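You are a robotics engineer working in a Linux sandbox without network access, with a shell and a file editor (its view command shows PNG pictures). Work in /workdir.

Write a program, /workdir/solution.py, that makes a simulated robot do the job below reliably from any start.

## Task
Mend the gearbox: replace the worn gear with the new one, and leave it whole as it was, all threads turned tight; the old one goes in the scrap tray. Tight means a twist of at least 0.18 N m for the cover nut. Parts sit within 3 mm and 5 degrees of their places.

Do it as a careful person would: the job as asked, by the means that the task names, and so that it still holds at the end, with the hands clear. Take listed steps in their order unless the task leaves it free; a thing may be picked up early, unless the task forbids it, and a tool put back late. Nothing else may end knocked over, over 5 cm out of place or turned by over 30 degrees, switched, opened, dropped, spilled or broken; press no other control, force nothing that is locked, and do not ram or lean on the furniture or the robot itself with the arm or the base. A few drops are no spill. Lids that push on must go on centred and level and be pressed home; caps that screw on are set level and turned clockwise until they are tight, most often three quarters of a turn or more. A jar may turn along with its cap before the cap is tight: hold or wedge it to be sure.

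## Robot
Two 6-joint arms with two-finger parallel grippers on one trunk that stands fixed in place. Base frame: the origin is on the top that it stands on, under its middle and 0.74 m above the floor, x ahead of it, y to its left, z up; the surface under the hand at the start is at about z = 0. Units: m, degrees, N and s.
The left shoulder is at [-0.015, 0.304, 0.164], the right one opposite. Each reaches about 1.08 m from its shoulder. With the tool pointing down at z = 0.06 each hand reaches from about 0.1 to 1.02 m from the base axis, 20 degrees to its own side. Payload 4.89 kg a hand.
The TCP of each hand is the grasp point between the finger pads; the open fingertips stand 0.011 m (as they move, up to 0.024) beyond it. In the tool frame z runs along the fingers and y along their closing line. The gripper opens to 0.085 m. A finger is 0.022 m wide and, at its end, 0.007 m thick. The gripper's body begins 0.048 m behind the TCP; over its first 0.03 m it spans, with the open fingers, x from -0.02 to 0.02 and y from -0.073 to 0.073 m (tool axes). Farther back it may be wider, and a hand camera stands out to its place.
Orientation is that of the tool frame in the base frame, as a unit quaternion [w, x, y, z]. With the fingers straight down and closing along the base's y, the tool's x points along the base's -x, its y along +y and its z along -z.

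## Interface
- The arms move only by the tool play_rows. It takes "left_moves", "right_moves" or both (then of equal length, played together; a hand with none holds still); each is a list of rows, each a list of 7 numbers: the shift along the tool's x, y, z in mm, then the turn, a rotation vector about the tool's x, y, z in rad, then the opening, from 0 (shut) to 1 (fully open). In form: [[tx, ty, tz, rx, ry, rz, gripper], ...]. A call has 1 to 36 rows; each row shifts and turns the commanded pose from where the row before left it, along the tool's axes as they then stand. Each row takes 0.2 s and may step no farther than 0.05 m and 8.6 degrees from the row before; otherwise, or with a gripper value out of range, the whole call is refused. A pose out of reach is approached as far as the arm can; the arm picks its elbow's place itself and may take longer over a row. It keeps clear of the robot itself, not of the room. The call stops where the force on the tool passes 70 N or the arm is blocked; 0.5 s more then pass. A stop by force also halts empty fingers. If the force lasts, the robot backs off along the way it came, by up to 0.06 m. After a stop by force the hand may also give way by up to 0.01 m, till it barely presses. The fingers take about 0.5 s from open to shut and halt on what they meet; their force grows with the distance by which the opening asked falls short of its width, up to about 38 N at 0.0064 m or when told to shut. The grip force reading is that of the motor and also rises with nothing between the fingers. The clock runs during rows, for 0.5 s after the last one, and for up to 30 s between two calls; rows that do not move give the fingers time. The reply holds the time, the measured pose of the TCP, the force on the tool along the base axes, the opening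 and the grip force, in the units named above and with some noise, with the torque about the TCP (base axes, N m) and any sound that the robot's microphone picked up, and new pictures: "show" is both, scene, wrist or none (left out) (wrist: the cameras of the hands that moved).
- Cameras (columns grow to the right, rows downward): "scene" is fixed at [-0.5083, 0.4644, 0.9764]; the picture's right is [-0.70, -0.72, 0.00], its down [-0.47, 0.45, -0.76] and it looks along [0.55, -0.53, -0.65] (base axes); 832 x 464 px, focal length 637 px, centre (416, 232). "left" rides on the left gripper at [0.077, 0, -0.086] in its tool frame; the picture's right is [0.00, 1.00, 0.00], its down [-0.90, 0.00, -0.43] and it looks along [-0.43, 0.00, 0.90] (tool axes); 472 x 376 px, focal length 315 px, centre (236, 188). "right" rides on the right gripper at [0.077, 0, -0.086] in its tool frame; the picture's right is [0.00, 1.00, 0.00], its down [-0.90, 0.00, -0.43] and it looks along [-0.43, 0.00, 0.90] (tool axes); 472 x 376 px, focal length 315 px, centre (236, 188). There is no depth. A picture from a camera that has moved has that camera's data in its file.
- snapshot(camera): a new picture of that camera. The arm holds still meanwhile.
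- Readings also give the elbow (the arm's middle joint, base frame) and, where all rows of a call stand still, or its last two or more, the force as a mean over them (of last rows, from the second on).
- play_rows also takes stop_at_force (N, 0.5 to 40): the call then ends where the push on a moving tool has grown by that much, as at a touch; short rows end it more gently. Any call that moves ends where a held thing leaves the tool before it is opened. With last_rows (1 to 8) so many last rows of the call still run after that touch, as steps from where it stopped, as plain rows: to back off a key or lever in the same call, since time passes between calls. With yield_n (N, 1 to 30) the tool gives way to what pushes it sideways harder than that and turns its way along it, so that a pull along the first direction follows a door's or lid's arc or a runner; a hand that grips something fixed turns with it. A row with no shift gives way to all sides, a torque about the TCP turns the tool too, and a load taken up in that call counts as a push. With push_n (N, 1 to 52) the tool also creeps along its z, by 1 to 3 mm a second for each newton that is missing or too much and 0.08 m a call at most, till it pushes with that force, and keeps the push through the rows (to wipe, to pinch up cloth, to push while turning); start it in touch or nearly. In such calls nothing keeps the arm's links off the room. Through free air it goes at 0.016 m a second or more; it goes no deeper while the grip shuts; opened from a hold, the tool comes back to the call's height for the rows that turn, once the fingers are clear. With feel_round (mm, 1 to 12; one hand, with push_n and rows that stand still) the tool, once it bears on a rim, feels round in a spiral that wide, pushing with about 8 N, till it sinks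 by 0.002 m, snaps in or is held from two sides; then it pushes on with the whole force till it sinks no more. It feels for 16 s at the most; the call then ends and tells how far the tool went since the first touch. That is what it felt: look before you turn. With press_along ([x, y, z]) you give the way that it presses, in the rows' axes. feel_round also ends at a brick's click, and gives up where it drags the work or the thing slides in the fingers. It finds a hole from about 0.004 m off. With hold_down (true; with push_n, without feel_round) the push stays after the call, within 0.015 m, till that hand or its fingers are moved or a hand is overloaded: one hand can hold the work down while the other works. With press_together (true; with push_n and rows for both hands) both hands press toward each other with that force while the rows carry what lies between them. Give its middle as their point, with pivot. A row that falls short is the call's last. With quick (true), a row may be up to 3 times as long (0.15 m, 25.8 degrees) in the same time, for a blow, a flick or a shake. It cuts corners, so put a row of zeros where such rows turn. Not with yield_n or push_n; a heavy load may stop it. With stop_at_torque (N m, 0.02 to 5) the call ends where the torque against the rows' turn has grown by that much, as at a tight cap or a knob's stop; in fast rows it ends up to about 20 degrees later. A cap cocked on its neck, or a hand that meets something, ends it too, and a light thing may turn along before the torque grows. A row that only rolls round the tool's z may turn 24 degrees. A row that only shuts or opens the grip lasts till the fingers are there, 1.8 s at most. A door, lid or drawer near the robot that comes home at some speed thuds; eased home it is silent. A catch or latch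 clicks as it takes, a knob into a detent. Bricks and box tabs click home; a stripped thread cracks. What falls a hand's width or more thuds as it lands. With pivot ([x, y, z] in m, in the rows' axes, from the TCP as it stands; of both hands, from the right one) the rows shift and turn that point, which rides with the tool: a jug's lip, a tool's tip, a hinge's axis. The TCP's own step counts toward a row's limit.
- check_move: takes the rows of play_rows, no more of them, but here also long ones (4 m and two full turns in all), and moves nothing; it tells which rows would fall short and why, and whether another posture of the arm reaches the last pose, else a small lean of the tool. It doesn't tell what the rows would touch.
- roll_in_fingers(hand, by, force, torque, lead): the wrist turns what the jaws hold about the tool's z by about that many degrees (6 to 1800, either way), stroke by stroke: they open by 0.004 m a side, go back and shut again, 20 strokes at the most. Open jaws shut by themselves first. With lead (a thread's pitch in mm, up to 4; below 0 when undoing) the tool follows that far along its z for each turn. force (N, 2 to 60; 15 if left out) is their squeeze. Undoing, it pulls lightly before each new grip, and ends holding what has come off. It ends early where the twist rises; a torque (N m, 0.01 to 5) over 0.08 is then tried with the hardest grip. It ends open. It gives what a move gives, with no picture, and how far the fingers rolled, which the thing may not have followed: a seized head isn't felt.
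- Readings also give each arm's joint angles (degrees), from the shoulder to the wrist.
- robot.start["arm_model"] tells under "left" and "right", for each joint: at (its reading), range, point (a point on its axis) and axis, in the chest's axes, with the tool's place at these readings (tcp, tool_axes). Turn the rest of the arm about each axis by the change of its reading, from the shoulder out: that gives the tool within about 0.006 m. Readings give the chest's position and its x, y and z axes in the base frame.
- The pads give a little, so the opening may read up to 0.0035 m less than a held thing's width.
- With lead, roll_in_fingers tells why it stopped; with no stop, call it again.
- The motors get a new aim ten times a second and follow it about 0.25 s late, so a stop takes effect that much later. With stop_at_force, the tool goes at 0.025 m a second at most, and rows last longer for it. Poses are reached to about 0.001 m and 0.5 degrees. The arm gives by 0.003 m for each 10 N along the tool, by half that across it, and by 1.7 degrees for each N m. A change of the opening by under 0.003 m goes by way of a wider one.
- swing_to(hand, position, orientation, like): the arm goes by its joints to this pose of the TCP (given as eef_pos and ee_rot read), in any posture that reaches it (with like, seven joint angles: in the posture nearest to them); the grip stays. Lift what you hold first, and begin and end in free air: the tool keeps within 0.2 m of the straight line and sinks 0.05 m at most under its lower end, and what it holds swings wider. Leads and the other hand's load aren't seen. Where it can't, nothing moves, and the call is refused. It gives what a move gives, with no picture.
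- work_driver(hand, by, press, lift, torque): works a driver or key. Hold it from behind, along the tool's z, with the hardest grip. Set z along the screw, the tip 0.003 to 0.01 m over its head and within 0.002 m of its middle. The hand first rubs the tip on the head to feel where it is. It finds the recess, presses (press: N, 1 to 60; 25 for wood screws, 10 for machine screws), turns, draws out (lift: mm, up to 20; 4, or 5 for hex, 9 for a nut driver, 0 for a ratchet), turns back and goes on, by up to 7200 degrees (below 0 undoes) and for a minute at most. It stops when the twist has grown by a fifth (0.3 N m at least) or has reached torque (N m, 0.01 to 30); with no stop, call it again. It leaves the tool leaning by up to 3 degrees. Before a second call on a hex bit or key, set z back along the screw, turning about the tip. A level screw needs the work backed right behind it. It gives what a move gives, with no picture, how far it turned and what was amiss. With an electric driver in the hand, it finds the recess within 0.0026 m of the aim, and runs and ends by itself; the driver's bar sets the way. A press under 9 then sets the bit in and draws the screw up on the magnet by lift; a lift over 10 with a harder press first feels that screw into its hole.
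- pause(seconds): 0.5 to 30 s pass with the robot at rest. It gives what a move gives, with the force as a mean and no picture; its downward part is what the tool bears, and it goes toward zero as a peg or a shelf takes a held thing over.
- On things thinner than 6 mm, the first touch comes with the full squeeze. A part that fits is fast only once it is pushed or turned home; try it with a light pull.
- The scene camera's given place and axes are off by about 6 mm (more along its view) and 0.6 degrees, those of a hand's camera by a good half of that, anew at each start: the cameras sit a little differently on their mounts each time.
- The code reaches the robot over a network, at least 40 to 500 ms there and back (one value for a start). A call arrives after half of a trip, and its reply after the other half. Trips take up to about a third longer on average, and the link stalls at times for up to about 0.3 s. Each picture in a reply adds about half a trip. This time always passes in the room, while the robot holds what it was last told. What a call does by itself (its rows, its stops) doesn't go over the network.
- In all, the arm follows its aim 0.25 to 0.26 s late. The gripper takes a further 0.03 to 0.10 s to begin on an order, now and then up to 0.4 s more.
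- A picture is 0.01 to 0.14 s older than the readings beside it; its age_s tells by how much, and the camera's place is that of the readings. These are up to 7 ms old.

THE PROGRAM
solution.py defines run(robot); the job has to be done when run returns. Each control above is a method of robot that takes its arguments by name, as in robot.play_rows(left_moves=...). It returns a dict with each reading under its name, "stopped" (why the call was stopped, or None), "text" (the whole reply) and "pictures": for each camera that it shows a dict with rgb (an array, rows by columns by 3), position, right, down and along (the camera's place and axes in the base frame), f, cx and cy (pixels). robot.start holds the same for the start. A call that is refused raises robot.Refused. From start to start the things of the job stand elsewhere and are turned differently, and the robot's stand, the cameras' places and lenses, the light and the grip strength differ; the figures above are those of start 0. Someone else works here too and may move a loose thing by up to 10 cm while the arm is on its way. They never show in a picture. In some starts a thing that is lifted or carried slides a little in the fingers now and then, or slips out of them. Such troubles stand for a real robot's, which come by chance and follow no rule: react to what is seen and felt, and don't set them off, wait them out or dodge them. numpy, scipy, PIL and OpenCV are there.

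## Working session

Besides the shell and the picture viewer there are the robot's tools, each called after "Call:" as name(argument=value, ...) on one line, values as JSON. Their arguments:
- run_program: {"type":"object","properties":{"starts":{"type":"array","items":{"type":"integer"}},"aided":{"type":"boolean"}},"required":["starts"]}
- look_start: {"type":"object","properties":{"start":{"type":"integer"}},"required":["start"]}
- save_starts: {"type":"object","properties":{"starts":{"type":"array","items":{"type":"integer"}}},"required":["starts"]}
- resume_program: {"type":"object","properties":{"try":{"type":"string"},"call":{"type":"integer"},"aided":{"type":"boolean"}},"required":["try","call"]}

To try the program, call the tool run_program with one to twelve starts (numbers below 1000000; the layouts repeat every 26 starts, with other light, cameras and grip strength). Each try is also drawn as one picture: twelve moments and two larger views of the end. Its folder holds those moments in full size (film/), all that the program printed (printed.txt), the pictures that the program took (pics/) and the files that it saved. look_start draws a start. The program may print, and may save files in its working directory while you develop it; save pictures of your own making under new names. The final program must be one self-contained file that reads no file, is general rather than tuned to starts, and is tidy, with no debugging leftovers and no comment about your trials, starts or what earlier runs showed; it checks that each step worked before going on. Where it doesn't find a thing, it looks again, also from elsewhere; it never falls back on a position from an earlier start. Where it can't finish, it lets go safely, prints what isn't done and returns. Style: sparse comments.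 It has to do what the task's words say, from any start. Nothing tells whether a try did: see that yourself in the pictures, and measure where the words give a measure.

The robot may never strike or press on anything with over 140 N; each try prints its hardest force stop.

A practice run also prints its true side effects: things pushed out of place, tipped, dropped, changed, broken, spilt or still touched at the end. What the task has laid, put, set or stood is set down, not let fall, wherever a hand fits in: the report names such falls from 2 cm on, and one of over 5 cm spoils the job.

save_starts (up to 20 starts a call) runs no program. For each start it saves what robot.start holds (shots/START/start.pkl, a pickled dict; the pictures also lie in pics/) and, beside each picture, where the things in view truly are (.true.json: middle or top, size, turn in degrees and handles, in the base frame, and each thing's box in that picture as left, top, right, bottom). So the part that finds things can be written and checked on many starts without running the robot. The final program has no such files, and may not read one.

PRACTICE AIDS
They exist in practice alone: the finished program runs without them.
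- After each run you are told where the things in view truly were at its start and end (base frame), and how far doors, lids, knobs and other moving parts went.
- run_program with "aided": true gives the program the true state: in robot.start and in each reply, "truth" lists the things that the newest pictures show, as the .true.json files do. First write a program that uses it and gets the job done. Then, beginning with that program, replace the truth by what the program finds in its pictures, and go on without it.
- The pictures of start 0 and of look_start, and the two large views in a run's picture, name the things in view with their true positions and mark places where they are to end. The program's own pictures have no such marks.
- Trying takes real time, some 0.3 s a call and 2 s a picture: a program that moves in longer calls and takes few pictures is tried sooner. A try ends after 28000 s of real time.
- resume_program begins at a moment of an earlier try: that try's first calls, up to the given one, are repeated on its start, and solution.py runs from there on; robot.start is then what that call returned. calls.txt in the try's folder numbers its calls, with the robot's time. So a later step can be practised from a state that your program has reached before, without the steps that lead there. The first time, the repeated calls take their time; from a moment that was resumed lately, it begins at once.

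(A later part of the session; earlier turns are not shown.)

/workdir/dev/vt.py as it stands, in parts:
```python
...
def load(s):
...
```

View /workdir/dev/a.png

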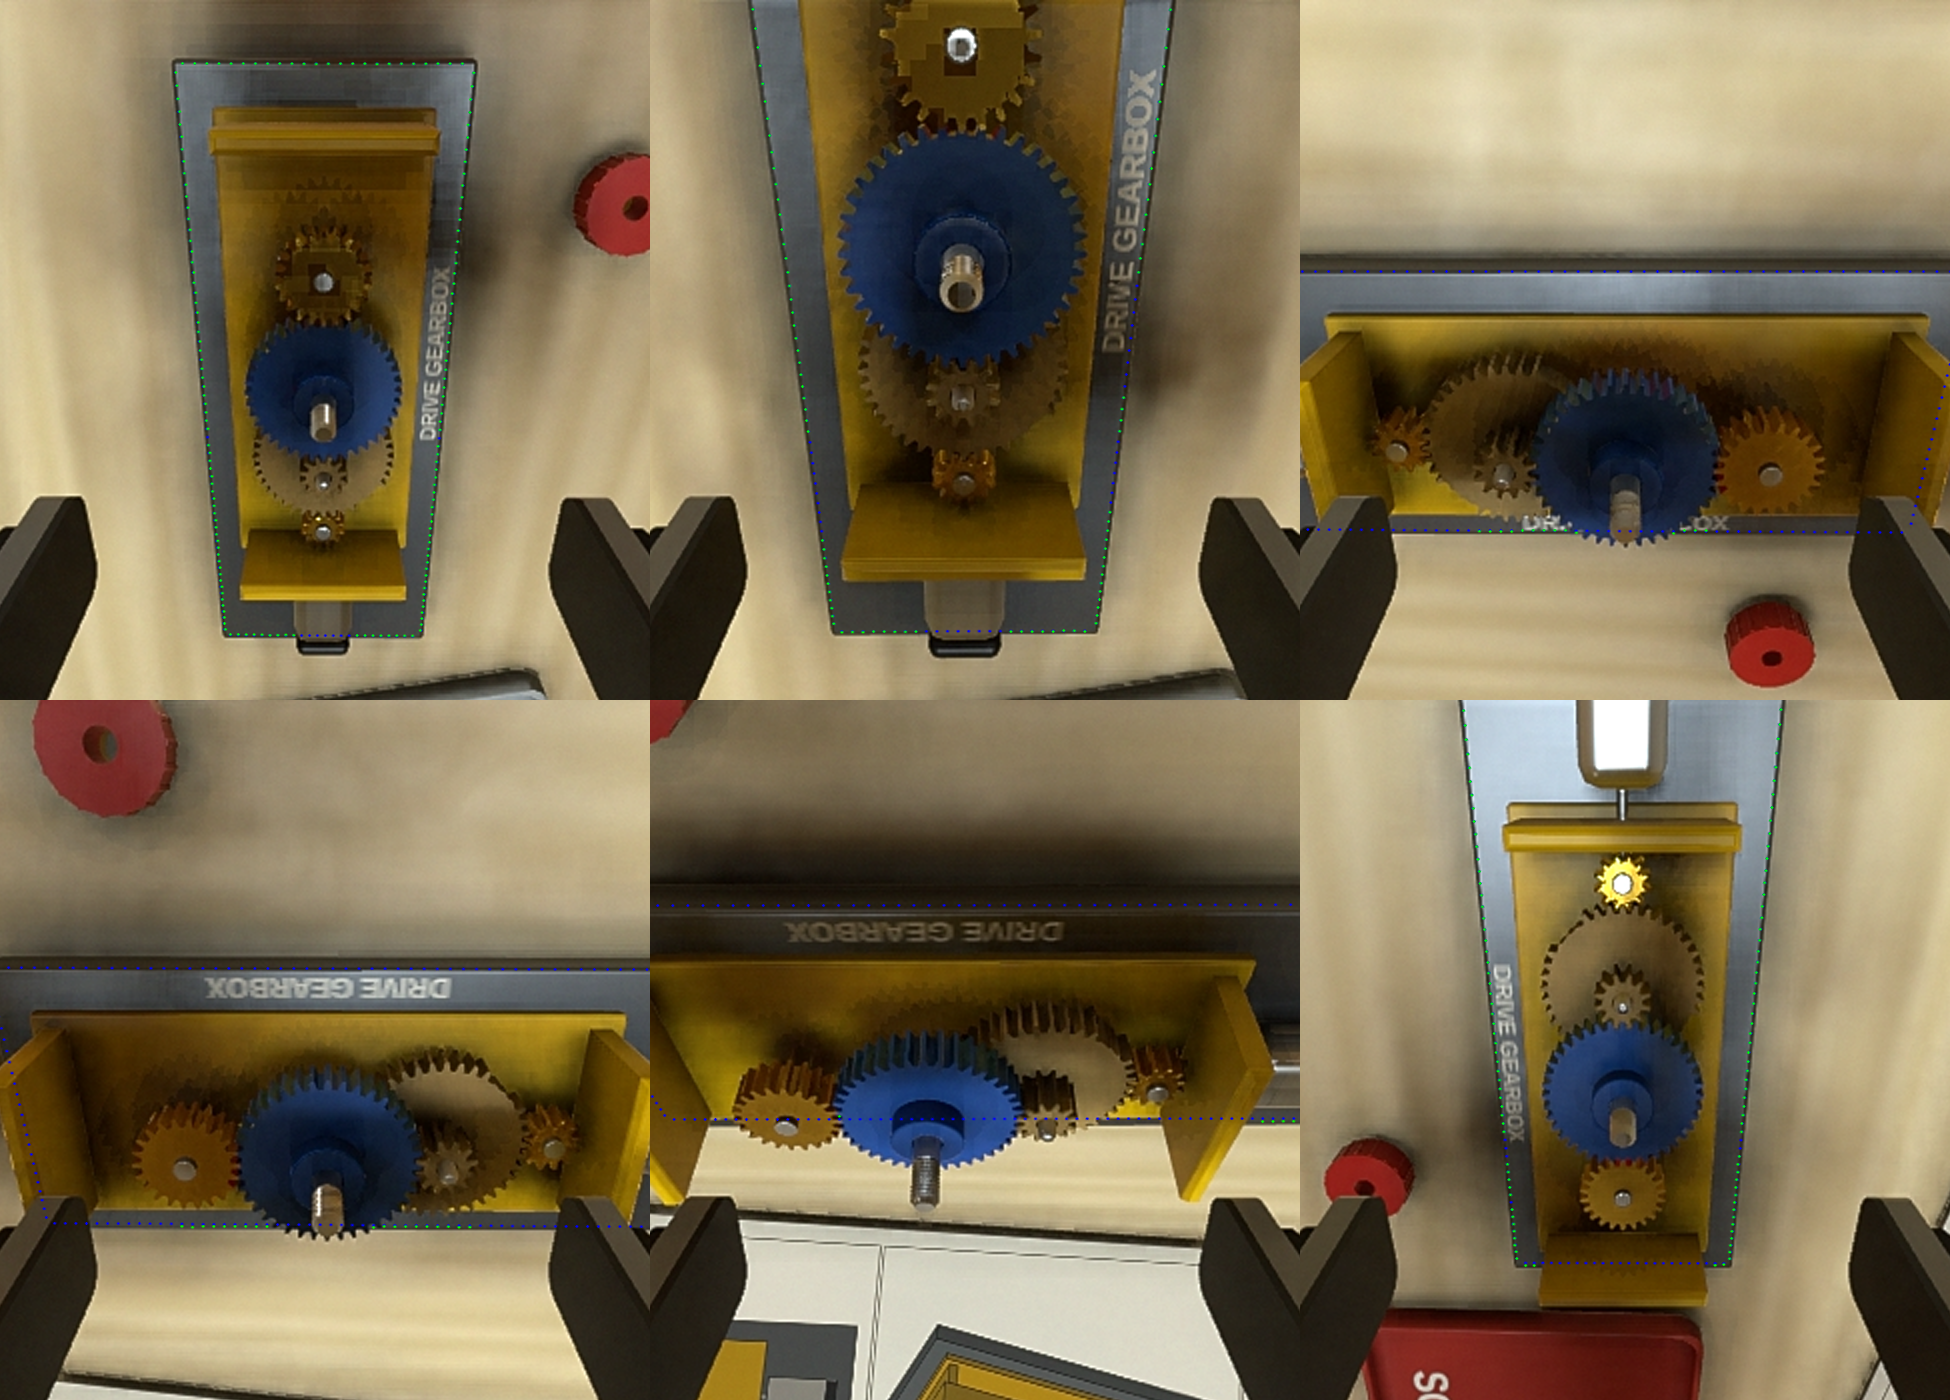

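```bash
cd /workdir && cat > src/p1_vision.py <<'E'
"""Mends the gearbox: the worn gear goes to the scrap tray, the new one on its shaft.

Lengths are in metres and angles in degrees. The tool always points down, so its pose is
(x, y, z, heading), the heading being the direction from the TCP to the hand's camera.
A thing's pose is that of its underside. The gearbox's frame is centred on the stud, with x
pointing away from the motor.
"""
import cv2
import numpy as np
from scipy.ndimage import distance_transform_edt, map_coordinates
from scipy.optimize import least_squares
from scipy.spatial.transform import Rotation

CAMERA_PLACE = np.array([0.077, 0.0, -0.086])
CAMERA_AXES = np.array([[0, 1, 0], [-0.9027, 0, -0.4303], [-0.4303, 0, 0.9027]]).T
FULL_OPENING = 0.085
TRAVEL_HEIGHT = 0.1
ARM_SPAN = 0.575
ANY_HEADING = np.arange(0.0, 360, 15)

PLATE = (-0.116, 0.080, -0.038, 0.038)
COVER = (-0.069, 0.069, -0.028, 0.028)
TRAY = (-0.065, 0.065, -0.065, 0.065)
STUD_TOP, SHAFT_TOP, TRAY_FLOOR = 0.057, 0.041, 0.004
THREAD_PITCH = 0.001
TIGHT = 0.27


class Trouble(Exception):
    """A step that did not work."""


def unit(angle):
    a = np.radians(angle)
    return np.stack([np.cos(a), np.sin(a), np.zeros_like(a)], -1)


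def spin(angle):
    return np.column_stack([unit(angle), unit(angle + 90), [0, 0, 1]])


def wrap(angle, period=360):
    return (angle + period / 2) % period - period / 2


def ramp(value, low, high):
    return np.clip((value - low) / (high - low), 0, 1)


def apart(a, b):
    return np.hypot(a[0] - b[0], a[1] - b[1])


def placed(points, pose):
    return np.asarray(points) @ spin(pose[3]).T + pose[:3]


def poses(points, headings):
    points, headings = np.broadcast_arrays(np.atleast_2d(points), np.reshape(headings, (-1, 1)))
    return np.column_stack([points, headings[:, 0]])


def grid(xs, ys, z):
    return np.array([(x, y, z) for x in xs for y in ys], float)


def circle(radius, z=0.0, count=16):
    """Points on a circle, and their outward normals."""
    normals = unit(np.arange(count) * 360 / count)
    return radius * normals + [0, 0, z], normals


def rectangle(bounds, z=0.0, grow=0.0, step=0.003):
    """Points on a rectangle's sides, and their outward normals."""
    x0, x1, y0, y1 = np.add(bounds, [-grow, grow, -grow, grow])
    xs, ys = (np.linspace(a, b, 2 * round((b - a) / step) + 1)[1::2] for a, b in ((x0, x1), (y0, y1)))
    sides = [grid([x1], ys, z), grid(xs, [y1], z), grid([x0], ys, z), grid(xs, [y0], z)]
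    normals = [np.tile(unit(90 * i), (len(side), 1)) for i, side in enumerate(sides)]
    return np.vstack(sides), np.vstack(normals)


def frame(bounds, z, grow):
    return rectangle(bounds, z, grow, 0.018)[0]


def finger_reach(width):
    return np.interp(width, [0.026, 0.04, 0.056, 0.069, 0.085], [0.024, 0.023, 0.02, 0.0167, 0.011])


# ---------------------------------------------------------------- pictures

class Camera:
    """What is learned about a hand's camera: how it sits, and the table's colour in it."""

    def __init__(self):
        self.error = np.zeros(6)
        self.calibrated = False
        self.wood = None

    def learn_wood(self, views):
        logs = np.vstack([view.logs[view.clear][::7] for view in views])
        logs = logs[logs[:, 2] > np.percentile(logs[:, 2], 90) - 0.7]
        edges = np.arange(-0.1, 0.7, 0.01)
        density = cv2.GaussianBlur(np.histogram2d(*logs[:, :2].T, (edges, edges))[0], (0, 0), 2.5)
        red, green = np.meshgrid(edges[1:], edges[1:], indexing='ij')
        density *= np.exp(-((red - 0.19) ** 2 + (green - 0.3) ** 2) / (2 * 0.09 ** 2))
        peak = np.array([red.flat[density.argmax()], green.flat[density.argmax()]])
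        self.wood = np.median(logs[np.abs(logs[:, :2] - peak).max(1) < 0.06], 0)


class View:
    """A picture from a hand's camera, with the pixels that the fingers and their load leave clear."""

    def __init__(self, camera, picture, tcp, width):
        self.camera, self.tcp = camera, tcp
        self.rgb = picture['rgb'].astype(np.float32)
        self.focal = picture['f']
        self.centre = np.array([picture['cx'], picture['cy']]) - 0.5
        self.axes = np.column_stack([picture['right'], picture['down'], picture['along']])
        self.origin = tcp + self.axes @ CAMERA_AXES.T @ CAMERA_PLACE
        r, g, b = cv2.split(np.log(cv2.GaussianBlur(self.rgb, (0, 0), 0.8) + 4))
        self.logs = cv2.merge([r - g, g - b, g])
        self.clear = np.ones(g.shape, bool)
        for side in (-1, 1):
            tips = grid([-0.013, 0.015], side * (width / 2 + np.array([-0.006, 0.02])), finger_reach(width) + 0.004)
            roots = grid([-0.013, 0.015], side * np.array([width / 2 - 0.006, 0.09]), -0.045)
            self.hide(tcp + np.vstack([tips, roots]) @ CAMERA_AXES @ self.axes.T)

    def hide(self, corners):
        hull = cv2.convexHull(np.clip(self.pixels(corners), -2e4, 2e4).astype(np.int32))
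        self.clear &= cv2.fillConvexPoly(np.ones(self.clear.shape, np.uint8), hull, 0) > 0

    def pixels(self, points, error=None):
        error = self.camera.error if error is None else error
        local = ((points - self.origin) @ self.axes - error[3:]) @ Rotation.from_rotvec(error[:3]).as_matrix()
        return self.centre + self.focal * local[..., :2] / np.maximum(local[..., 2:], 1e-3)

    def sample(self, image, pixels):
        return map_coordinates(image, [pixels[..., 1], pixels[..., 0]], np.float32, order=1)

    def sees(self, pixels):
        return self.sample(self.clear.astype(np.float32), pixels) > 0.99

    def colour(self, name):
        """How well each pixel fits a material, judged against the table's colour."""
        if name.startswith('not '):
            return 1 - self.colour(name[4:])
        rg, gb, light = cv2.split((self.logs - self.camera.wood).astype(np.float32))
        if name == 'yellow':
            return ramp(gb, 0.18, 0.34) * ramp(rg - 0.15 * gb, 0.22, 0.12)
        if name == 'red':
            return ramp(rg - 0.7 * np.maximum(gb, 0), 0.15, 0.3)
        if name == 'blue':
            return ramp(-rg - gb, 0.6, 0.85)
        if name == 'wood':
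            return (ramp(np.abs(rg - 0.3 * gb), 0.11, 0.06) * ramp(gb, -0.17, -0.1) * ramp(gb, 0.28, 0.18)
                    * ramp(light, -1.1, -0.8))
        grey = ramp(-rg - gb, 0.12, 0.26) * ramp(-rg - gb, 0.85, 0.6) * ramp(light, -1.5, -1.1)
        if name == 'white':
            around = cv2.medianBlur(np.clip(128 + 100 * light, 0, 255).astype(np.uint8), 91)
            return grey * ramp(light - (around - 128.0) / 100, 0.03, 0.16)
        return grey

    def tint(self, name):
        """An image that falls off where the material ends."""
        rg, gb, _ = self.camera.wood
        r, g, b = cv2.split(cv2.GaussianBlur(self.rgb, (0, 0), 0.6))
        return {'yellow': g - b * np.exp(gb), 'red': r * np.exp(-rg - 0.1) - g, 'grey': -r}[name]


def top_view(views, colour, xs, ys, z):
    """Mean of a colour over the views on a level grid (0 where unseen), and where it is seen."""
    points = np.stack([*np.meshgrid(xs, ys, indexing='ij'), np.full((len(xs), len(ys)), z)], -1)
    total, seen = 0, 0
    for view in views:
        pixels = view.pixels(points)
        visible = view.sees(pixels)
        total, seen = total + visible * view.sample(view.colour(colour), pixels), seen + visible
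    return np.stack([total / np.maximum(seen, 1), seen > 0]).astype(np.float32)


def match(views, pattern, centre, span, yaws, step):
    """Best score and (x, y, yaw) of a pattern, a list of (colour, points), around a place."""
    pad = int(max(np.hypot(*points[:, :2].T).max() for _, points in pattern) / step) + 2
    count = int(span / step)
    xs, ys = (c + step * np.arange(-count - pad, count + pad + 1) for c in centre[:2])
    maps = {key: top_view(views, key[0], xs, ys, key[1])
            for key in {(colour, z) for colour, points in pattern for z in points[:, 2]}}
    size, best = 2 * count + 1, (0.0, (0.0, 0.0, 0.0))
    for yaw in yaws:
        shares = []
        for colour, points in pattern:
            cells = np.round((points @ spin(yaw).T)[:, :2] / step).astype(int) + pad
            total, seen = sum(maps[colour, z][:, i:i + size, j:j + size] for (i, j), z in zip(cells, points[:, 2]))
            shares.append(total / np.maximum(seen, 0.5 * len(points)))
        score = cv2.GaussianBlur((np.min(shares, 0) + np.mean(shares, 0)) / 2, (3, 3), 0)
        i, j = np.unravel_index(score.argmax(), score.shape)
        if score[i, j] > best[0]:
            best = (score[i, j], (xs[i + pad], ys[j + pad], yaw))
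    return best


def find_edges(view, outline, pose, reach):
    """Where an outline's far-side edges lie in a view, within so many pixels of where they are expected."""
    colour, points, normals = outline
    world, outward = placed(points, pose), normals @ spin(pose[3]).T
    pixels = view.pixels(world)
    tangent = view.pixels(world + 1e-4 * np.cross([0, 0, 1], outward)) - pixels
    tangent /= np.linalg.norm(tangent, axis=1)[:, None]
    across = tangent[:, ::-1] * [-1, 1]
    offsets = np.arange(-reach - 4, reach + 4.1, 0.5)
    lines = pixels[:, None] + offsets[:, None] * across[:, None]
    usable = (((view.origin - world) * outward).sum(1) < 0) & view.sees(lines[:, 0]) & view.sees(lines[:, -1])
    band = np.stack([lines + k * tangent[:, None] for k in (-1.5, 0, 1.5)])
    material, tint = (view.sample(image, band).mean(0) for image in (view.colour(colour), view.tint(colour)))
    slope = tint[:, 7:-9] - tint[:, 9:-7]
    strength = slope * ramp(material[:, :-16], 0.1, 0.5) * ramp(material[:, 16:], 1.1, 0.5)
    rows, peak = np.arange(len(points)), np.clip(strength.argmax(1), 1, strength.shape[1] - 2)
    before, middle, after = (slope[rows, peak + k] for k in (-1, 0, 1))
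    shift = np.clip((after - before) / np.maximum(2 * (2 * middle - before - after), 1e-6), -1, 1)
    edges = pixels + (offsets[peak + 8] + shift / 2)[:, None] * across
    found = usable & (strength[rows, peak] > 1.5)
    return points[found], edges[found], across[found], usable.sum()


def fit_outline(views, outline, pose, free=(0, 1, 3), calibrate=False):
    """Refines a pose on the outline's edges; also gives the share of them that it explains."""
    pose, free, camera = np.array(pose, float), list(free), views[0].camera
    pose_scale, error_scale = np.array([0.01, 0.01, 0.01, 10.0])[free], np.repeat([0.007, 0.004], 3)

    def unpack(values):
        moved = pose.copy()
        moved[free] += values[:len(free)] * pose_scale
        return moved, values[len(free):] * error_scale if calibrate else camera.error

    def misfit(values):
        moved, error = unpack(values)
        gaps = [((view.pixels(placed(points, moved), error) - edges) * across).sum(1)
                for view, (points, edges, across, _) in zip(views, found)]
        return np.concatenate(gaps + [0.3 * values])

    for reach in (20, 12, 6, 3, 2) if calibrate else (8, 4, 2, 2):
        found = [find_edges(view, outline, pose, reach) for view in views]
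        start = np.r_[np.zeros(len(free)), camera.error / error_scale if calibrate else []]
        result = least_squares(misfit, start, loss='cauchy', f_scale=reach / 4)
        pose, camera.error = unpack(result.x)
    explained = (np.abs(result.fun[:-len(start)]) < 1).sum()
    return pose, explained / max(sum(edges[3] for edges in found), 0.3 * len(outline[1]))


def fit_teeth(view, centre, span):
    """Centre of a level 40-tooth gear whose top face is at the given height, and how plainly it shows."""
    ring = circle(0.0198, count=160)[0]
    wave = np.exp(0.5j * np.pi * np.arange(160))
    light = np.log(view.rgb.mean(2) + 8)
    for step in (0.0008, 0.0002, 0.00005):
        offsets = np.arange(-span, span + step / 2, step)
        centres = centre + grid(offsets, offsets, 0)
        pixels = view.pixels(centres[:, None] + ring)
        rings = view.sample(light, pixels)
        rings = np.tanh((rings - (np.roll(rings, 2, 1) + np.roll(rings, -2, 1)) / 2) / 0.15) * view.sees(pixels)
        strength = np.abs(rings @ wave) / np.sqrt(80 * ((rings ** 2).sum(1) + 8))
        centre, span = centres[strength.argmax()], step
    return centre, strength.max()


E
cat > src/p2_things.py <<'E'
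# ---------------------------------------------------------------- things

class Thing:
    """Something on the table: its bulk, how it looks, and where it was last seen."""
    yaws = [0]
    look_ahead = 0.02
    outline = None

    def __init__(self, name, bounds, height, pose=None):
        self.name, self.bounds, self.height, self.pose = name, bounds, height, pose

    def corners(self, pose, grow=0.0):
        xs, ys = np.add(self.bounds, [-grow, grow, -grow, grow]).reshape(2, 2)
        return placed(np.vstack([grid(xs, ys, -grow), grid(xs, ys, self.height + grow)]), pose)

    def distance(self, points):
        local = (points - self.pose[:3]) @ spin(self.pose[3])
        x0, x1, y0, y1 = self.bounds
        gap = np.maximum([x0, y0, -1] - local, local - [x1, y1, self.height])
        return np.linalg.norm(np.maximum(gap, 0), axis=-1) + np.minimum(gap.max(-1), 0)

    def spot(self, views, centre=(0.15, 0.0), span=0.42, step=0.004):
        """Takes the best place for it in the views as its pose, if that is good enough."""
        score, (x, y, yaw) = match(views, self.pattern, centre, span, self.yaws, step)
        if score > 0.6:
            self.pose = np.array([x, y, 0.0, yaw])
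        return score > 0.6

    def measure(self, view):
        """Updates the pose from a close view; tells whether it is there."""
        if not self.spot([view], self.pose, 0.05, 0.002):
            return False
        if self.outline is None:
            return True
        self.pose, share = fit_outline([view], self.outline, self.pose, (0, 1, 3) if len(self.yaws) > 1 else (0, 1))
        return share > 0.5

    def look_poses(self):
        return poses(self.pose[:3] * [1, 1, 0] - (CAMERA_PLACE[0] - self.look_ahead) * unit(ANY_HEADING)
                     + [0, 0, TRAVEL_HEIGHT], ANY_HEADING)


class Leaflet(Thing):
    """The leaning board; its frame is in the middle of the front edge, with x pointing back."""
    yaws = np.arange(0, 360, 5)

    def __init__(self):
        super().__init__('leaflet', (0, 0.2, -0.215, 0.215), 0.27)
        across = np.linspace(-0.2, 0.2, 15)
        face = lambda zs, ys: np.vstack([grid([z * 0.19 / 0.265], ys, z) for z in zs])
        self.pattern = [('grey', face([0.008], across)), ('grey', face([0.02, 0.1], across)),
                        ('not grey', grid([-0.012], across, 0)), ('wood', grid([-0.012, -0.025], across, 0)),
                        ('grey', face([0.008, 0.02], [-0.2, -0.17, 0.17, 0.2])),
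                        ('not grey', face([0.008, 0.02], [-0.23, 0.23]))]

    def corners(self, pose, grow=0.0):
        ys = [-0.215 - grow, 0.215 + grow]
        return placed(np.vstack([grid([-grow, 0.2], ys, 0), grid([0.19 - grow], ys, self.height)]), pose)

    def distance(self, points):
        local = (points - self.pose[:3]) @ spin(self.pose[3])
        return np.maximum(super().distance(points), local @ [-0.813, 0, 0.583]) - 0.012


class Tray(Thing):
    yaws = np.arange(0, 90, 6)

    def __init__(self, name, colour):
        super().__init__(name, TRAY, 0.012)
        self.pattern = [(colour, frame(TRAY, 0.006, -0.006)), (colour, frame(TRAY, 0.006, -0.035)),
                        ('not ' + colour, frame(TRAY, 0.006, 0.008))]

    def look_poses(self):
        return poses(self.pose[:3] + [0, 0, 0.17], ANY_HEADING)


class Box(Thing):
    """The gearbox: measured on its cover while that is on, else on its base plate."""
    yaws = np.arange(0, 360, 5)

    def __init__(self):
        super().__init__('gearbox', PLATE, 0.061)
        self.closed = True

    @property
    def pattern(self):
        motor_end = ('grey', grid([-0.108, -0.095, -0.082], [-0.03, -0.02, 0.02, 0.03], 0.008))
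        if self.closed:
            return [('yellow', frame(COVER, 0.047, -0.005)), ('not yellow', frame(COVER, 0.047, 0.008)), motor_end]
        return [('grey', frame(PLATE, 0.008, -0.005)), ('not grey', frame(PLATE, 0.008, 0.007)),
                ('yellow', grid(np.linspace(-0.055, 0.055, 8), [-0.023, 0.023], 0.012))]

    @property
    def outline(self):
        return ('yellow', *rectangle(COVER, 0.047)) if self.closed else ('grey', *rectangle(PLATE, 0.007))

    def headings(self):
        return self.pose[3] + np.array([0.0, 180.0])

    def look_poses(self, aside=0.0):
        ends = (0.06, -0.06) if self.closed else (0.073, -0.109)
        points = grid([ends[0] - CAMERA_PLACE[0], ends[1] + CAMERA_PLACE[0]], [aside, -aside], TRAVEL_HEIGHT + 0.01)
        return poses(placed(points, self.pose), np.repeat(self.headings(), 2))


class Part(Thing):
    """A part of the gearbox.

    seat: its place in the gearbox's frame; rest: how high its underside is when it first meets the
    stud or shaft; hold: the TCP's height over its underside; width: where the fingers take it.
    """

    def __init__(self, name, bounds, height, seat, rest, hold, width):
        super().__init__(name, bounds, height)
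        self.seat, self.rest, self.hold, self.width = np.array(seat), rest, hold, width
        self.opening = width + 0.014
        self.seated = True

    def seat_pose(self, box):
        return np.r_[placed(self.seat, box.pose), box.pose[3]]

    def headings(self):
        return ANY_HEADING


class Nut(Part):
    look_ahead = 0.008

    def __init__(self):
        super().__init__('cover nut', (-0.013, 0.013) * 2, 0.014, (0, 0, 0.047), STUD_TOP, 0.027, 0.026)
        self.pattern = [('red', circle(0.009, 0.014)[0]), ('not red', circle(0.019, 0.014)[0])]
        self.outline = ('red', *circle(0.013, 0.014, 48))


class Cover(Part):
    yaws = np.arange(0, 180, 5)

    def __init__(self):
        super().__init__('cover', COVER, 0.015, (0, 0, 0.032), STUD_TOP - 0.011, 0.023, 0.056)
        self.pattern = [('yellow', frame(COVER, 0.015, -0.005)), ('not yellow', frame(COVER, 0.015, 0.008)),
                        ('not grey', frame(COVER, 0.015, 0.02))]
        self.outline = ('yellow', *rectangle(COVER, 0.015))

    def spot(self, views, *args):
        yaw = self.pose[3]
        found = super().spot(views, *args)
        self.pose[3] = yaw + wrap(self.pose[3] - yaw, 180)
        return found

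    def headings(self):
        return self.pose[3] + np.array([0.0, 180.0])

    def look_poses(self):
        headings = self.headings()
        return poses(self.pose[:3] - 0.017 * unit(headings) + [0, 0, TRAVEL_HEIGHT], headings)


class Gear(Part):
    """Taken by its hub or pinion with the fingertips on the disc, so that it cannot tip in them."""
    DISC = 0.008

    def __init__(self, name, colour, height, seat, rest, width):
        super().__init__(name, (-0.021, 0.021) * 2, height, seat, rest, self.DISC + 0.024, width)
        self.opening = 0.026
        self.pattern = [(colour, np.vstack([circle(r, 0.01)[0] for r in (0.011, 0.015)])),
                        ('not ' + colour, circle(0.028, 0.01)[0])]

    def measure(self, view):
        centre, strength = fit_teeth(view, np.r_[self.pose[:2], 0.01], 0.04)
        if strength > 0.5:
            self.pose = np.r_[centre[:2], 0, 0]
        return strength > 0.5

    def in_seat(self, view, box):
        expected = self.seat_pose(box)[:3] + [0, 0, self.DISC]
        centre, strength = fit_teeth(view, expected, 0.004)
        return strength > 0.4 and apart(centre, expected) < 0.0015


E
cat > src/p3_hand.py <<'E'
# ---------------------------------------------------------------- arms

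MAST = [Thing('mast foot', (-0.04, 0.04) * 2, 0.04, np.zeros(4)),
        Thing('mast bracket', (-0.11, 0.065, -0.022, 0.022), 0.1, np.zeros(4))]
POLE = np.outer(np.arange(0.05, 1.1, 0.04), [-0.25, 0, 1])


class Hand:
    """One arm: its readings, a model of its bulk, and its moves."""

    def __init__(self, robot, name):
        self.robot, self.name = robot, name
        self.base = np.add(robot.start['chest position'], robot.start['arm_model'][name]['point'][0])
        self.side = np.sign(self.base[1])
        self.camera = Camera()
        self.other, self.obstacles = None, []
        self.load, self.load_offset = None, None
        self.read(robot.start)
        self.opening = self.width
        self.rest = self.unwound(poses([self.base[0] - 0.08, self.side * 0.17, 0.7], 180))[0]

    def read(self, reply):
        w, x, y, z = reply[self.name + '_ee_rot']
        self.axes = Rotation.from_quat([x, y, z, w]).as_matrix()
        heading = np.degrees(np.arctan2(self.axes[1, 0], self.axes[0, 0]))
        self.pose = self.unwound(poses(reply[self.name + '_eef_pos'], heading))[0]
        self.width = reply[self.name + '_gripper_width']
        self.reply = reply

    # The arm's bulk

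    def pan(self, tools):
        x, y = (tools[:, :2] - self.base[:2]).T
        return np.degrees(np.arctan2(-self.side * y, x) - np.arcsin(np.minimum(0.134 / np.hypot(x, y), 1)))

    def unwound(self, tools):
        """The poses with their headings on the turn that the last joint can give."""
        middle = 180 - self.side * self.pan(tools)
        return np.column_stack([tools[:, :3], middle + wrap(tools[:, 3] - middle)])

    def body(self, tools, opening, load=None):
        """Spheres (centres, radii) that cover the arm at each pose, and whether its joints allow the pose."""
        up, pan = np.array([0, 0, 1.0]), self.pan(tools)
        out, offset = unit(-self.side * pan), unit(-self.side * (pan + 90))
        wrist = tools[:, :3] + 0.242 * up - 0.1 * out
        along, rise = ((wrist - self.base) * out).sum(1), wrist[:, 2] - self.base[2]
        span = np.hypot(along, rise)
        lean = np.arctan2(along, rise) - np.arccos(np.clip((0.425 ** 2 + span ** 2 - 0.392 ** 2) / (0.85 * span), -1, 1))
        elbow = self.base + 0.425 * (np.sin(lean)[:, None] * out + np.cos(lean)[:, None] * up)
        allowed = (span > 0.2) & (span < 0.805) & (along > 0.06) & (np.abs(tools[:, 3] - 180 + self.side * pan) < 168)

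        base = np.broadcast_to(self.base, wrist.shape)
        shoulder, upper, fore = base + 0.138 * offset, elbow + 0.138 * offset, wrist - 0.127 * offset
        balls = [(base, 0.075), (base - 0.09 * up, 0.08), (shoulder, 0.075), (upper, 0.07), (elbow, 0.06),
                 (fore, 0.06), (wrist, 0.06), ((fore + wrist) / 2, 0.045)]
        balls += [(shoulder + t * (upper - shoulder), 0.058) for t in np.linspace(0.15, 0.85, 6)]
        balls += [(elbow + t * (fore - elbow), 0.048) for t in np.linspace(0.15, 0.85, 6)]

        jaw, tip = opening / 2, 0.004 - finger_reach(opening)
        hand = [(0, 0, 0.07, 0.025), (0, 0, 0.115, 0.04), (0, 0, 0.165, 0.045), (0, 0, 0.245, 0.06),
                (-0.04, 0, 0.11, 0.022), (0.077, 0, 0.1, 0.028)]
        for s in (-1, 1):
            hand += [(-0.007, s * (jaw + 0.004), tip, 0.0045), (0.007, s * (jaw + 0.004), tip, 0.0045),
                     (0, s * (jaw + 0.007), tip + 0.018, 0.012), (0, s * (jaw + 0.016), 0.035, 0.017),
                     (0, s * 0.048, 0.065, 0.024)]
        if load is not None:
            hand += [(x, y, 0.007 - load.hold, 0.007) for x, y, _ in frame(load.bounds, 0, -0.006)]
        ahead, aside = unit(tools[:, 3]), unit(tools[:, 3] + 90)
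        balls += [(tools[:, :3] + x * ahead + y * aside + z * up, radius) for x, y, z, radius in hand]
        return np.stack([centre for centre, _ in balls], 1), np.array([radius for _, radius in balls]), allowed

    def clearance(self, tools, opening, load=None, things=()):
        """The least gap at each pose, with the other arm at rest; negative where the pose is ruled out."""
        centres, radii, allowed = self.body(tools, opening, load)
        gaps = [ARM_SPAN - np.abs(centres[..., 1])]
        gaps += [thing.distance(centres) for thing in (*MAST, *self.obstacles, *things) if thing.pose is not None]
        other, other_radii, _ = self.other.body(self.other.rest[None], FULL_OPENING)
        fixed, fixed_radii = np.vstack([other[0], POLE]), np.r_[other_radii + 0.015, np.full(len(POLE), 0.04)]
        gaps.append((np.linalg.norm(centres[:, :, None] - fixed, axis=-1) - fixed_radii).min(-1))
        return np.where(allowed, (np.min(gaps, 0) - radii).min(1), -1.0)

    def ranked(self, tools, opening, load=None, things=(), costs=0.0):
        """The free poses among these, the roomy ones that need little turning first."""
        tools = self.unwound(tools)
        room = self.clearance(tools, opening, load, things)
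        costs = costs + np.abs(tools[:, 3] - self.pose[3]) / 180 + 2 * ramp(room, 0.015, 0.0)
        return [tools[i] for i in np.argsort(costs) if room[i] > 0]

    def route(self, goal, opening):
        """Corners of a free way to the goal that passes over the low things, or None."""
        start = self.pose
        allowance = min(0.0, *(self.clearance(np.array([start, goal]), opening, self.load) - 0.002))
        for height in (TRAVEL_HEIGHT, 0.14, 0.2, 0.27, 0.35):
            first, last = (np.r_[p[:2], max(p[2], height), p[3]] for p in (start, goal))
            middle = (first + last) / 2
            detours = [[]] + [[np.r_[x, middle[1:]]] for x in (0.15, 0.22)]
            detours += [[np.r_[x, first[1:]], np.r_[x, last[1:]]] for x in (0.15, 0.22)]
            for detour in detours:
                corners = np.array([start, first, *detour, last, goal])
                path = np.vstack([np.linspace(a, b, 2 + int(np.abs((b - a) / [0.012, 0.012, 0.012, 8]).max()))
                                  for a, b in zip(corners, corners[1:])])
                if self.clearance(path, opening, self.load).min() > max(allowance, -0.02):
                    return corners[1:]
        return None

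    # Moves

    def row(self, shift=(0, 0, 0), turn=(0, 0, 0)):
        return [*map(float, np.multiply(shift, 1000)), *map(float, turn), min(self.opening / FULL_OPENING, 1.0)]

    def rows(self, corners, step=0.045, turn=8.0):
        """Rows along straight lines through the corners, which also level the tool."""
        rows, pose, axes = [], self.pose, self.axes
        for corner in corners:
            count = int(np.ceil(max(np.linalg.norm(corner[:3] - pose[:3]) / step, abs(corner[3] - pose[3]) / turn)))
            for ahead in np.linspace(pose, corner, count + 1)[1:]:
                aim = spin(ahead[3]) * [1, -1, -1]
                swing = Rotation.from_matrix(axes.T @ aim).as_rotvec()
                swing *= min(1.0, np.radians(turn + 0.5) / max(np.linalg.norm(swing), 1e-9))
                rows.append(self.row(axes.T @ (ahead[:3] - pose[:3]), swing))
                pose, axes = ahead, axes @ Rotation.from_rotvec(swing).as_matrix()
        return rows or [self.row()]

    def roll_rows(self, angle, step=23.0, lead=0.0):
        count = max(1, int(np.ceil(abs(angle) / step)))
        return [self.row((0, 0, -lead * angle / count / 360), (0, 0, -np.radians(angle / count)))] * count

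    def play(self, rows, **options):
        """Plays the rows and tells why they were stopped, if they were."""
        for i in range(0, len(rows), 36):
            last = i + 36 >= len(rows)
            self.read(self.robot.play_rows(**{self.name + '_moves': rows[i:i + 36]},
                                           **{k: v for k, v in options.items() if last or k != 'show'}))
            if self.load is not None and self.width < self.load.width - 0.006:
                raise Trouble(f'the {self.load.name} slipped out of the fingers')
            if self.reply['stopped']:
                break
        return self.reply['stopped']

    def go(self, goals, opening=None, **options):
        """Goes to the first of the goals to which there is a free way."""
        width = max(opening or 0, self.width)
        for goal in goals[:8]:
            corners = self.route(goal, width)
            if corners is None:
                continue
            if 'fall short' in self.robot.check_move(**{self.name + '_moves': self.rows(corners, 1.0, 60)})['text']:
                continue
            rows = self.rows(corners, 0.045 if self.load is None else 0.03)
            self.opening = opening or self.opening
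            rows = [row[:6] + self.row()[6:] for row in rows] + [self.row()]
            stop = self.play(rows, **options)
            if stop or np.linalg.norm(self.pose[:3] - goal[:3]) > 0.008:
                raise Trouble(f'the {self.name} hand did not get there ({stop})')
            return goal
        raise Trouble(f'the {self.name} hand has no free way')

    def shift(self, goal, step=0.02, **options):
        return self.play(self.rows([np.array(goal, float)], step), **options)

    def align(self, goal, tolerance=0.0005):
        for _ in range(4):
            if apart(self.pose, goal) < tolerance and abs(self.pose[2] - goal[2]) < 0.0015:
                break
            self.shift(goal)

    def grip(self, opening):
        self.opening = opening
        self.play([self.row()] * 2)

    def settle(self, lowest, force=4.0, **options):
        """Creeps down till the tool bears on something; tells whether it does above the lowest height."""
        while self.pose[2] > lowest:
            before = self.pose[2]
            self.play([self.row()] * int(np.clip((before - lowest) / 0.0014, 3, 14)), push_n=force, **options)
            if before - self.pose[2] < 0.0005 or self.force()[2] > 0.6 * force:
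                return True
        return False

    def force(self):
        return np.array(self.reply.get(self.name + '_mean force') or self.reply[self.name + '_force'])

    def view(self):
        view = View(self.camera, self.reply['pictures'][self.name], self.pose[:3], self.width)
        if self.load is not None:
            view.hide(self.load.corners(self.pose - [0, 0, self.load.hold, 0], 0.004))
        return view


E
cat > dev/t4.py <<'E'
import pickle,types,time
exec(''.join(open(f'/workdir/src/{f}').read() for f in ('p1_vision.py','p2_things.py','p3_hand.py')))
np.set_printoptions(precision=3,suppress=True,linewidth=220)
L=pickle.load(open('layouts.pkl','rb'))
for s,T in L.items():
    rb=types.SimpleNamespace(start=pickle.load(open(f'../shots/{s}/start.pkl','rb')))
    H=[Hand(rb,n) for n in ('right','left')]; H[0].other,H[1].other=H[1],H[0]
    lf=Leaflet()
    if 'gearbox leaflet' in T:
        t=T['gearbox leaflet']; lf.pose=np.r_[np.r_[t['centre'][:2],0]-.0965*unit(t['yaw']+90),t['yaw']+90]
    box=Box(); n=T['cover nut']; box.pose=np.r_[n['centre'][:2],0,n['yaw']]
    out=[]
    for h in H:
        h.obstacles=[lf]
        c=lambda P,o,l=None:h.clearance(h.unwound(P),o,l)
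        nut=c(poses(np.r_[box.pose[:2],.074],ANY_HEADING),.04)
        cov=c(poses(np.r_[box.pose[:2],.055],box.headings()),.07)
        wrn=c(poses(placed([-.026,0,.051],box.pose),box.headings()),.026)
        new=c(poses(np.r_[T['new gear']['centre'][:2],.032],ANY_HEADING),.026)
        scr=c(poses(np.r_[T['scrap tray'].get('top',T['scrap tray'].get('centre'))[:2],.036],ANY_HEADING),.026)
        lk=c(box.look_poses(),.085)
        f=lambda a:'%4d'%max(-99,a.max()*1000)
        out.append(f'{h.name[0]} nut{(nut>0).sum():3d} cov{f(cov)} worn{f(wrn)} look{f(lk)} new{f(new)}/{(new>0).sum():2d} scrap{f(scr)} rest{f(c(h.rest[None],.085))}')
    print('%2d'%s,' | '.join(out))
print(H[0].rest,H[0].pan(H[0].rest[None]),H[0].body(H[0].rest[None],.085)[0][0,:8])
E
cd dev && python3 t4.py
```

```text
 0 r nut 22 cov  51 worn  26 look  29 new  74/22 scrap -99 rest  55 | l nut 22 cov  51 worn  26 look  75 new -99/ 0 scrap  30 rest  55
 1 r nut 22 cov  47 worn  68 look  73 new  73/23 scrap  48 rest  55 | l nut 22 cov  47 worn  39 look  27 new  64/23 scrap  68 rest  55
 2 r nut 22 cov  37 worn  40 look  50 new  42/22 scrap -99 rest  55 | l nut 23 cov  37 worn  40 look  50 new -99/ 0 scrap  74 rest  55
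 3 r nut 23 cov  75 worn  75 look  75 new  75/22 scrap -99 rest  55 | l nut 22 cov  74 worn  74 look  74 new -99/ 0 scrap  74 rest  55
 4 r nut 22 cov  74 worn  70 look  74 new  74/23 scrap -99 rest  55 | l nut 22 cov  74 worn  70 look  74 new -99/ 0 scrap  74 rest  55
 5 r nut 23 cov   2 worn  14 look  24 new  39/22 scrap -99 rest  55 | l nut 22 cov   2 worn  14 look  24 new  39/22 scrap  74 rest  55
 6 r nut 23 cov  31 worn  33 look  44 new -99/ 0 scrap  49 rest  55 | l nut 22 cov  31 worn  33 look  44 new  -1/ 0 scrap -99 rest  55
 7 r nut 22 cov  -6 worn   2 look  13 new -99/ 0 scrap  47 rest  55 | l nut 23 cov  -6 worn   2 look  13 new  35/17 scrap -99 rest  55
 8 r nut 22 cov  42 worn  46 look  55 new  75/22 scrap -99 rest  55 | l nut 23 cov  42 worn  46 look  55 new -99/ 0 scrap  74 rest  55
 9 r nut 22 cov  62 worn  65 look  74 new   6/ 5 scrap -99 rest  55 | l nut 22 cov  62 worn  65 look  74 new   6/ 5 scrap  61 rest  55
10 r nut 22 cov  49 worn  56 look  13 new  16/23 scrap -99 rest  55 | l nut 23 cov  74 worn  74 look  74 new -99/ 0 scrap  34 rest  55
11 r nut 22 cov  63 worn  73 look  74 new  63/23 scrap -99 rest  55 | l nut 23 cov  63 worn  73 look  74 new -99/ 0 scrap  74 rest  55
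12 r nut 22 cov  44 worn  51 look  58 new  74/22 scrap -99 rest  55 | l nut 23 cov  44 worn  51 look  58 new -99/ 0 scrap  74 rest  55
13 r nut 22 cov   0 worn   2 look  17 new -99/ 0 scrap  61 rest  55 | l nut 23 cov   0 worn   2 look  17 new   8/ 4 scrap -99 rest  55
14 r nut 22 cov  29 worn  51 look  55 new  59/23 scrap  68 rest  55 | l nut 22 cov  29 worn  39 look  27 new  59/23 scrap  75 rest  55
15 r nut 15 cov -19 worn   4 look   3 new  74/23 scrap -99 rest  55 | l nut 16 cov -19 worn   4 look   3 new  75/22 scrap  75 rest  55
16 r nut 22 cov  74 worn  74 look  74 new   8/22 scrap -99 rest  55 | l nut 22 cov  74 worn  74 look  74 new -99/ 0 scrap  74 rest  55
17 r nut  0 cov -99 worn  23 look -37 new  66/22 scrap -99 rest  55 | l nut 22 cov  57 worn  54 look  73 new  66/23 scrap  10 rest  55
18 r nut 23 cov  74 worn  69 look  47 new   5/ 9 scrap -99 rest  55 | l nut 23 cov  74 worn  69 look  74 new   5/ 7 scrap  41 rest  55
19 r nut 22 cov  52 worn  55 look  62 new  21/23 scrap -99 rest  55 | l nut 23 cov  52 worn  55 look  62 new  21/23 scrap  74 rest  55
20 r nut 22 cov  73 worn  74 look  74 new  70/23 scrap -99 rest  55 | l nut 22 cov  73 worn  75 look  75 new -99/ 0 scrap  75 rest  55
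21 r nut 22 cov  56 worn  42 look  63 new  72/22 scrap -99 rest  55 | l nut 23 cov  56 worn  42 look  75 new -99/ 0 scrap  63 rest  55
22 r nut 22 cov  23 worn  38 look  44 new  42/23 scrap  55 rest  55 | l nut 22 cov  23 worn  38 look  30 new -99/ 0 scrap  75 rest  55
23 r nut 22 cov  74 worn  74 look  74 new  74/22 scrap -99 rest  55 | l nut 22 cov  74 worn  74 look  74 new -99/ 0 scrap  64 rest  55
24 r nut 23 cov  51 worn  52 look  61 new  51/22 scrap -99 rest  55 | l nut 22 cov  51 worn  52 look  61 new -99/ 0 scrap  74 rest  55
25 r nut 22 cov  34 worn  44 look  52 new  25/22 scrap -99 rest  55 | l nut 23 cov  34 worn  44 look  52 new  25/23 scrap  74 rest  55
[ -0.02  -0.17   0.7  180.  ] [77.042] [[ 0.06  -0.42   0.164]
 [ 0.06  -0.42   0.074]
 [-0.074 -0.389  0.164]
 [-0.084 -0.429  0.587]
 [ 0.051 -0.46   0.587]
 [ 0.081 -0.296  0.942]
 [-0.042 -0.267  0.942]
 [ 0.02  -0.282  0.942]]
```

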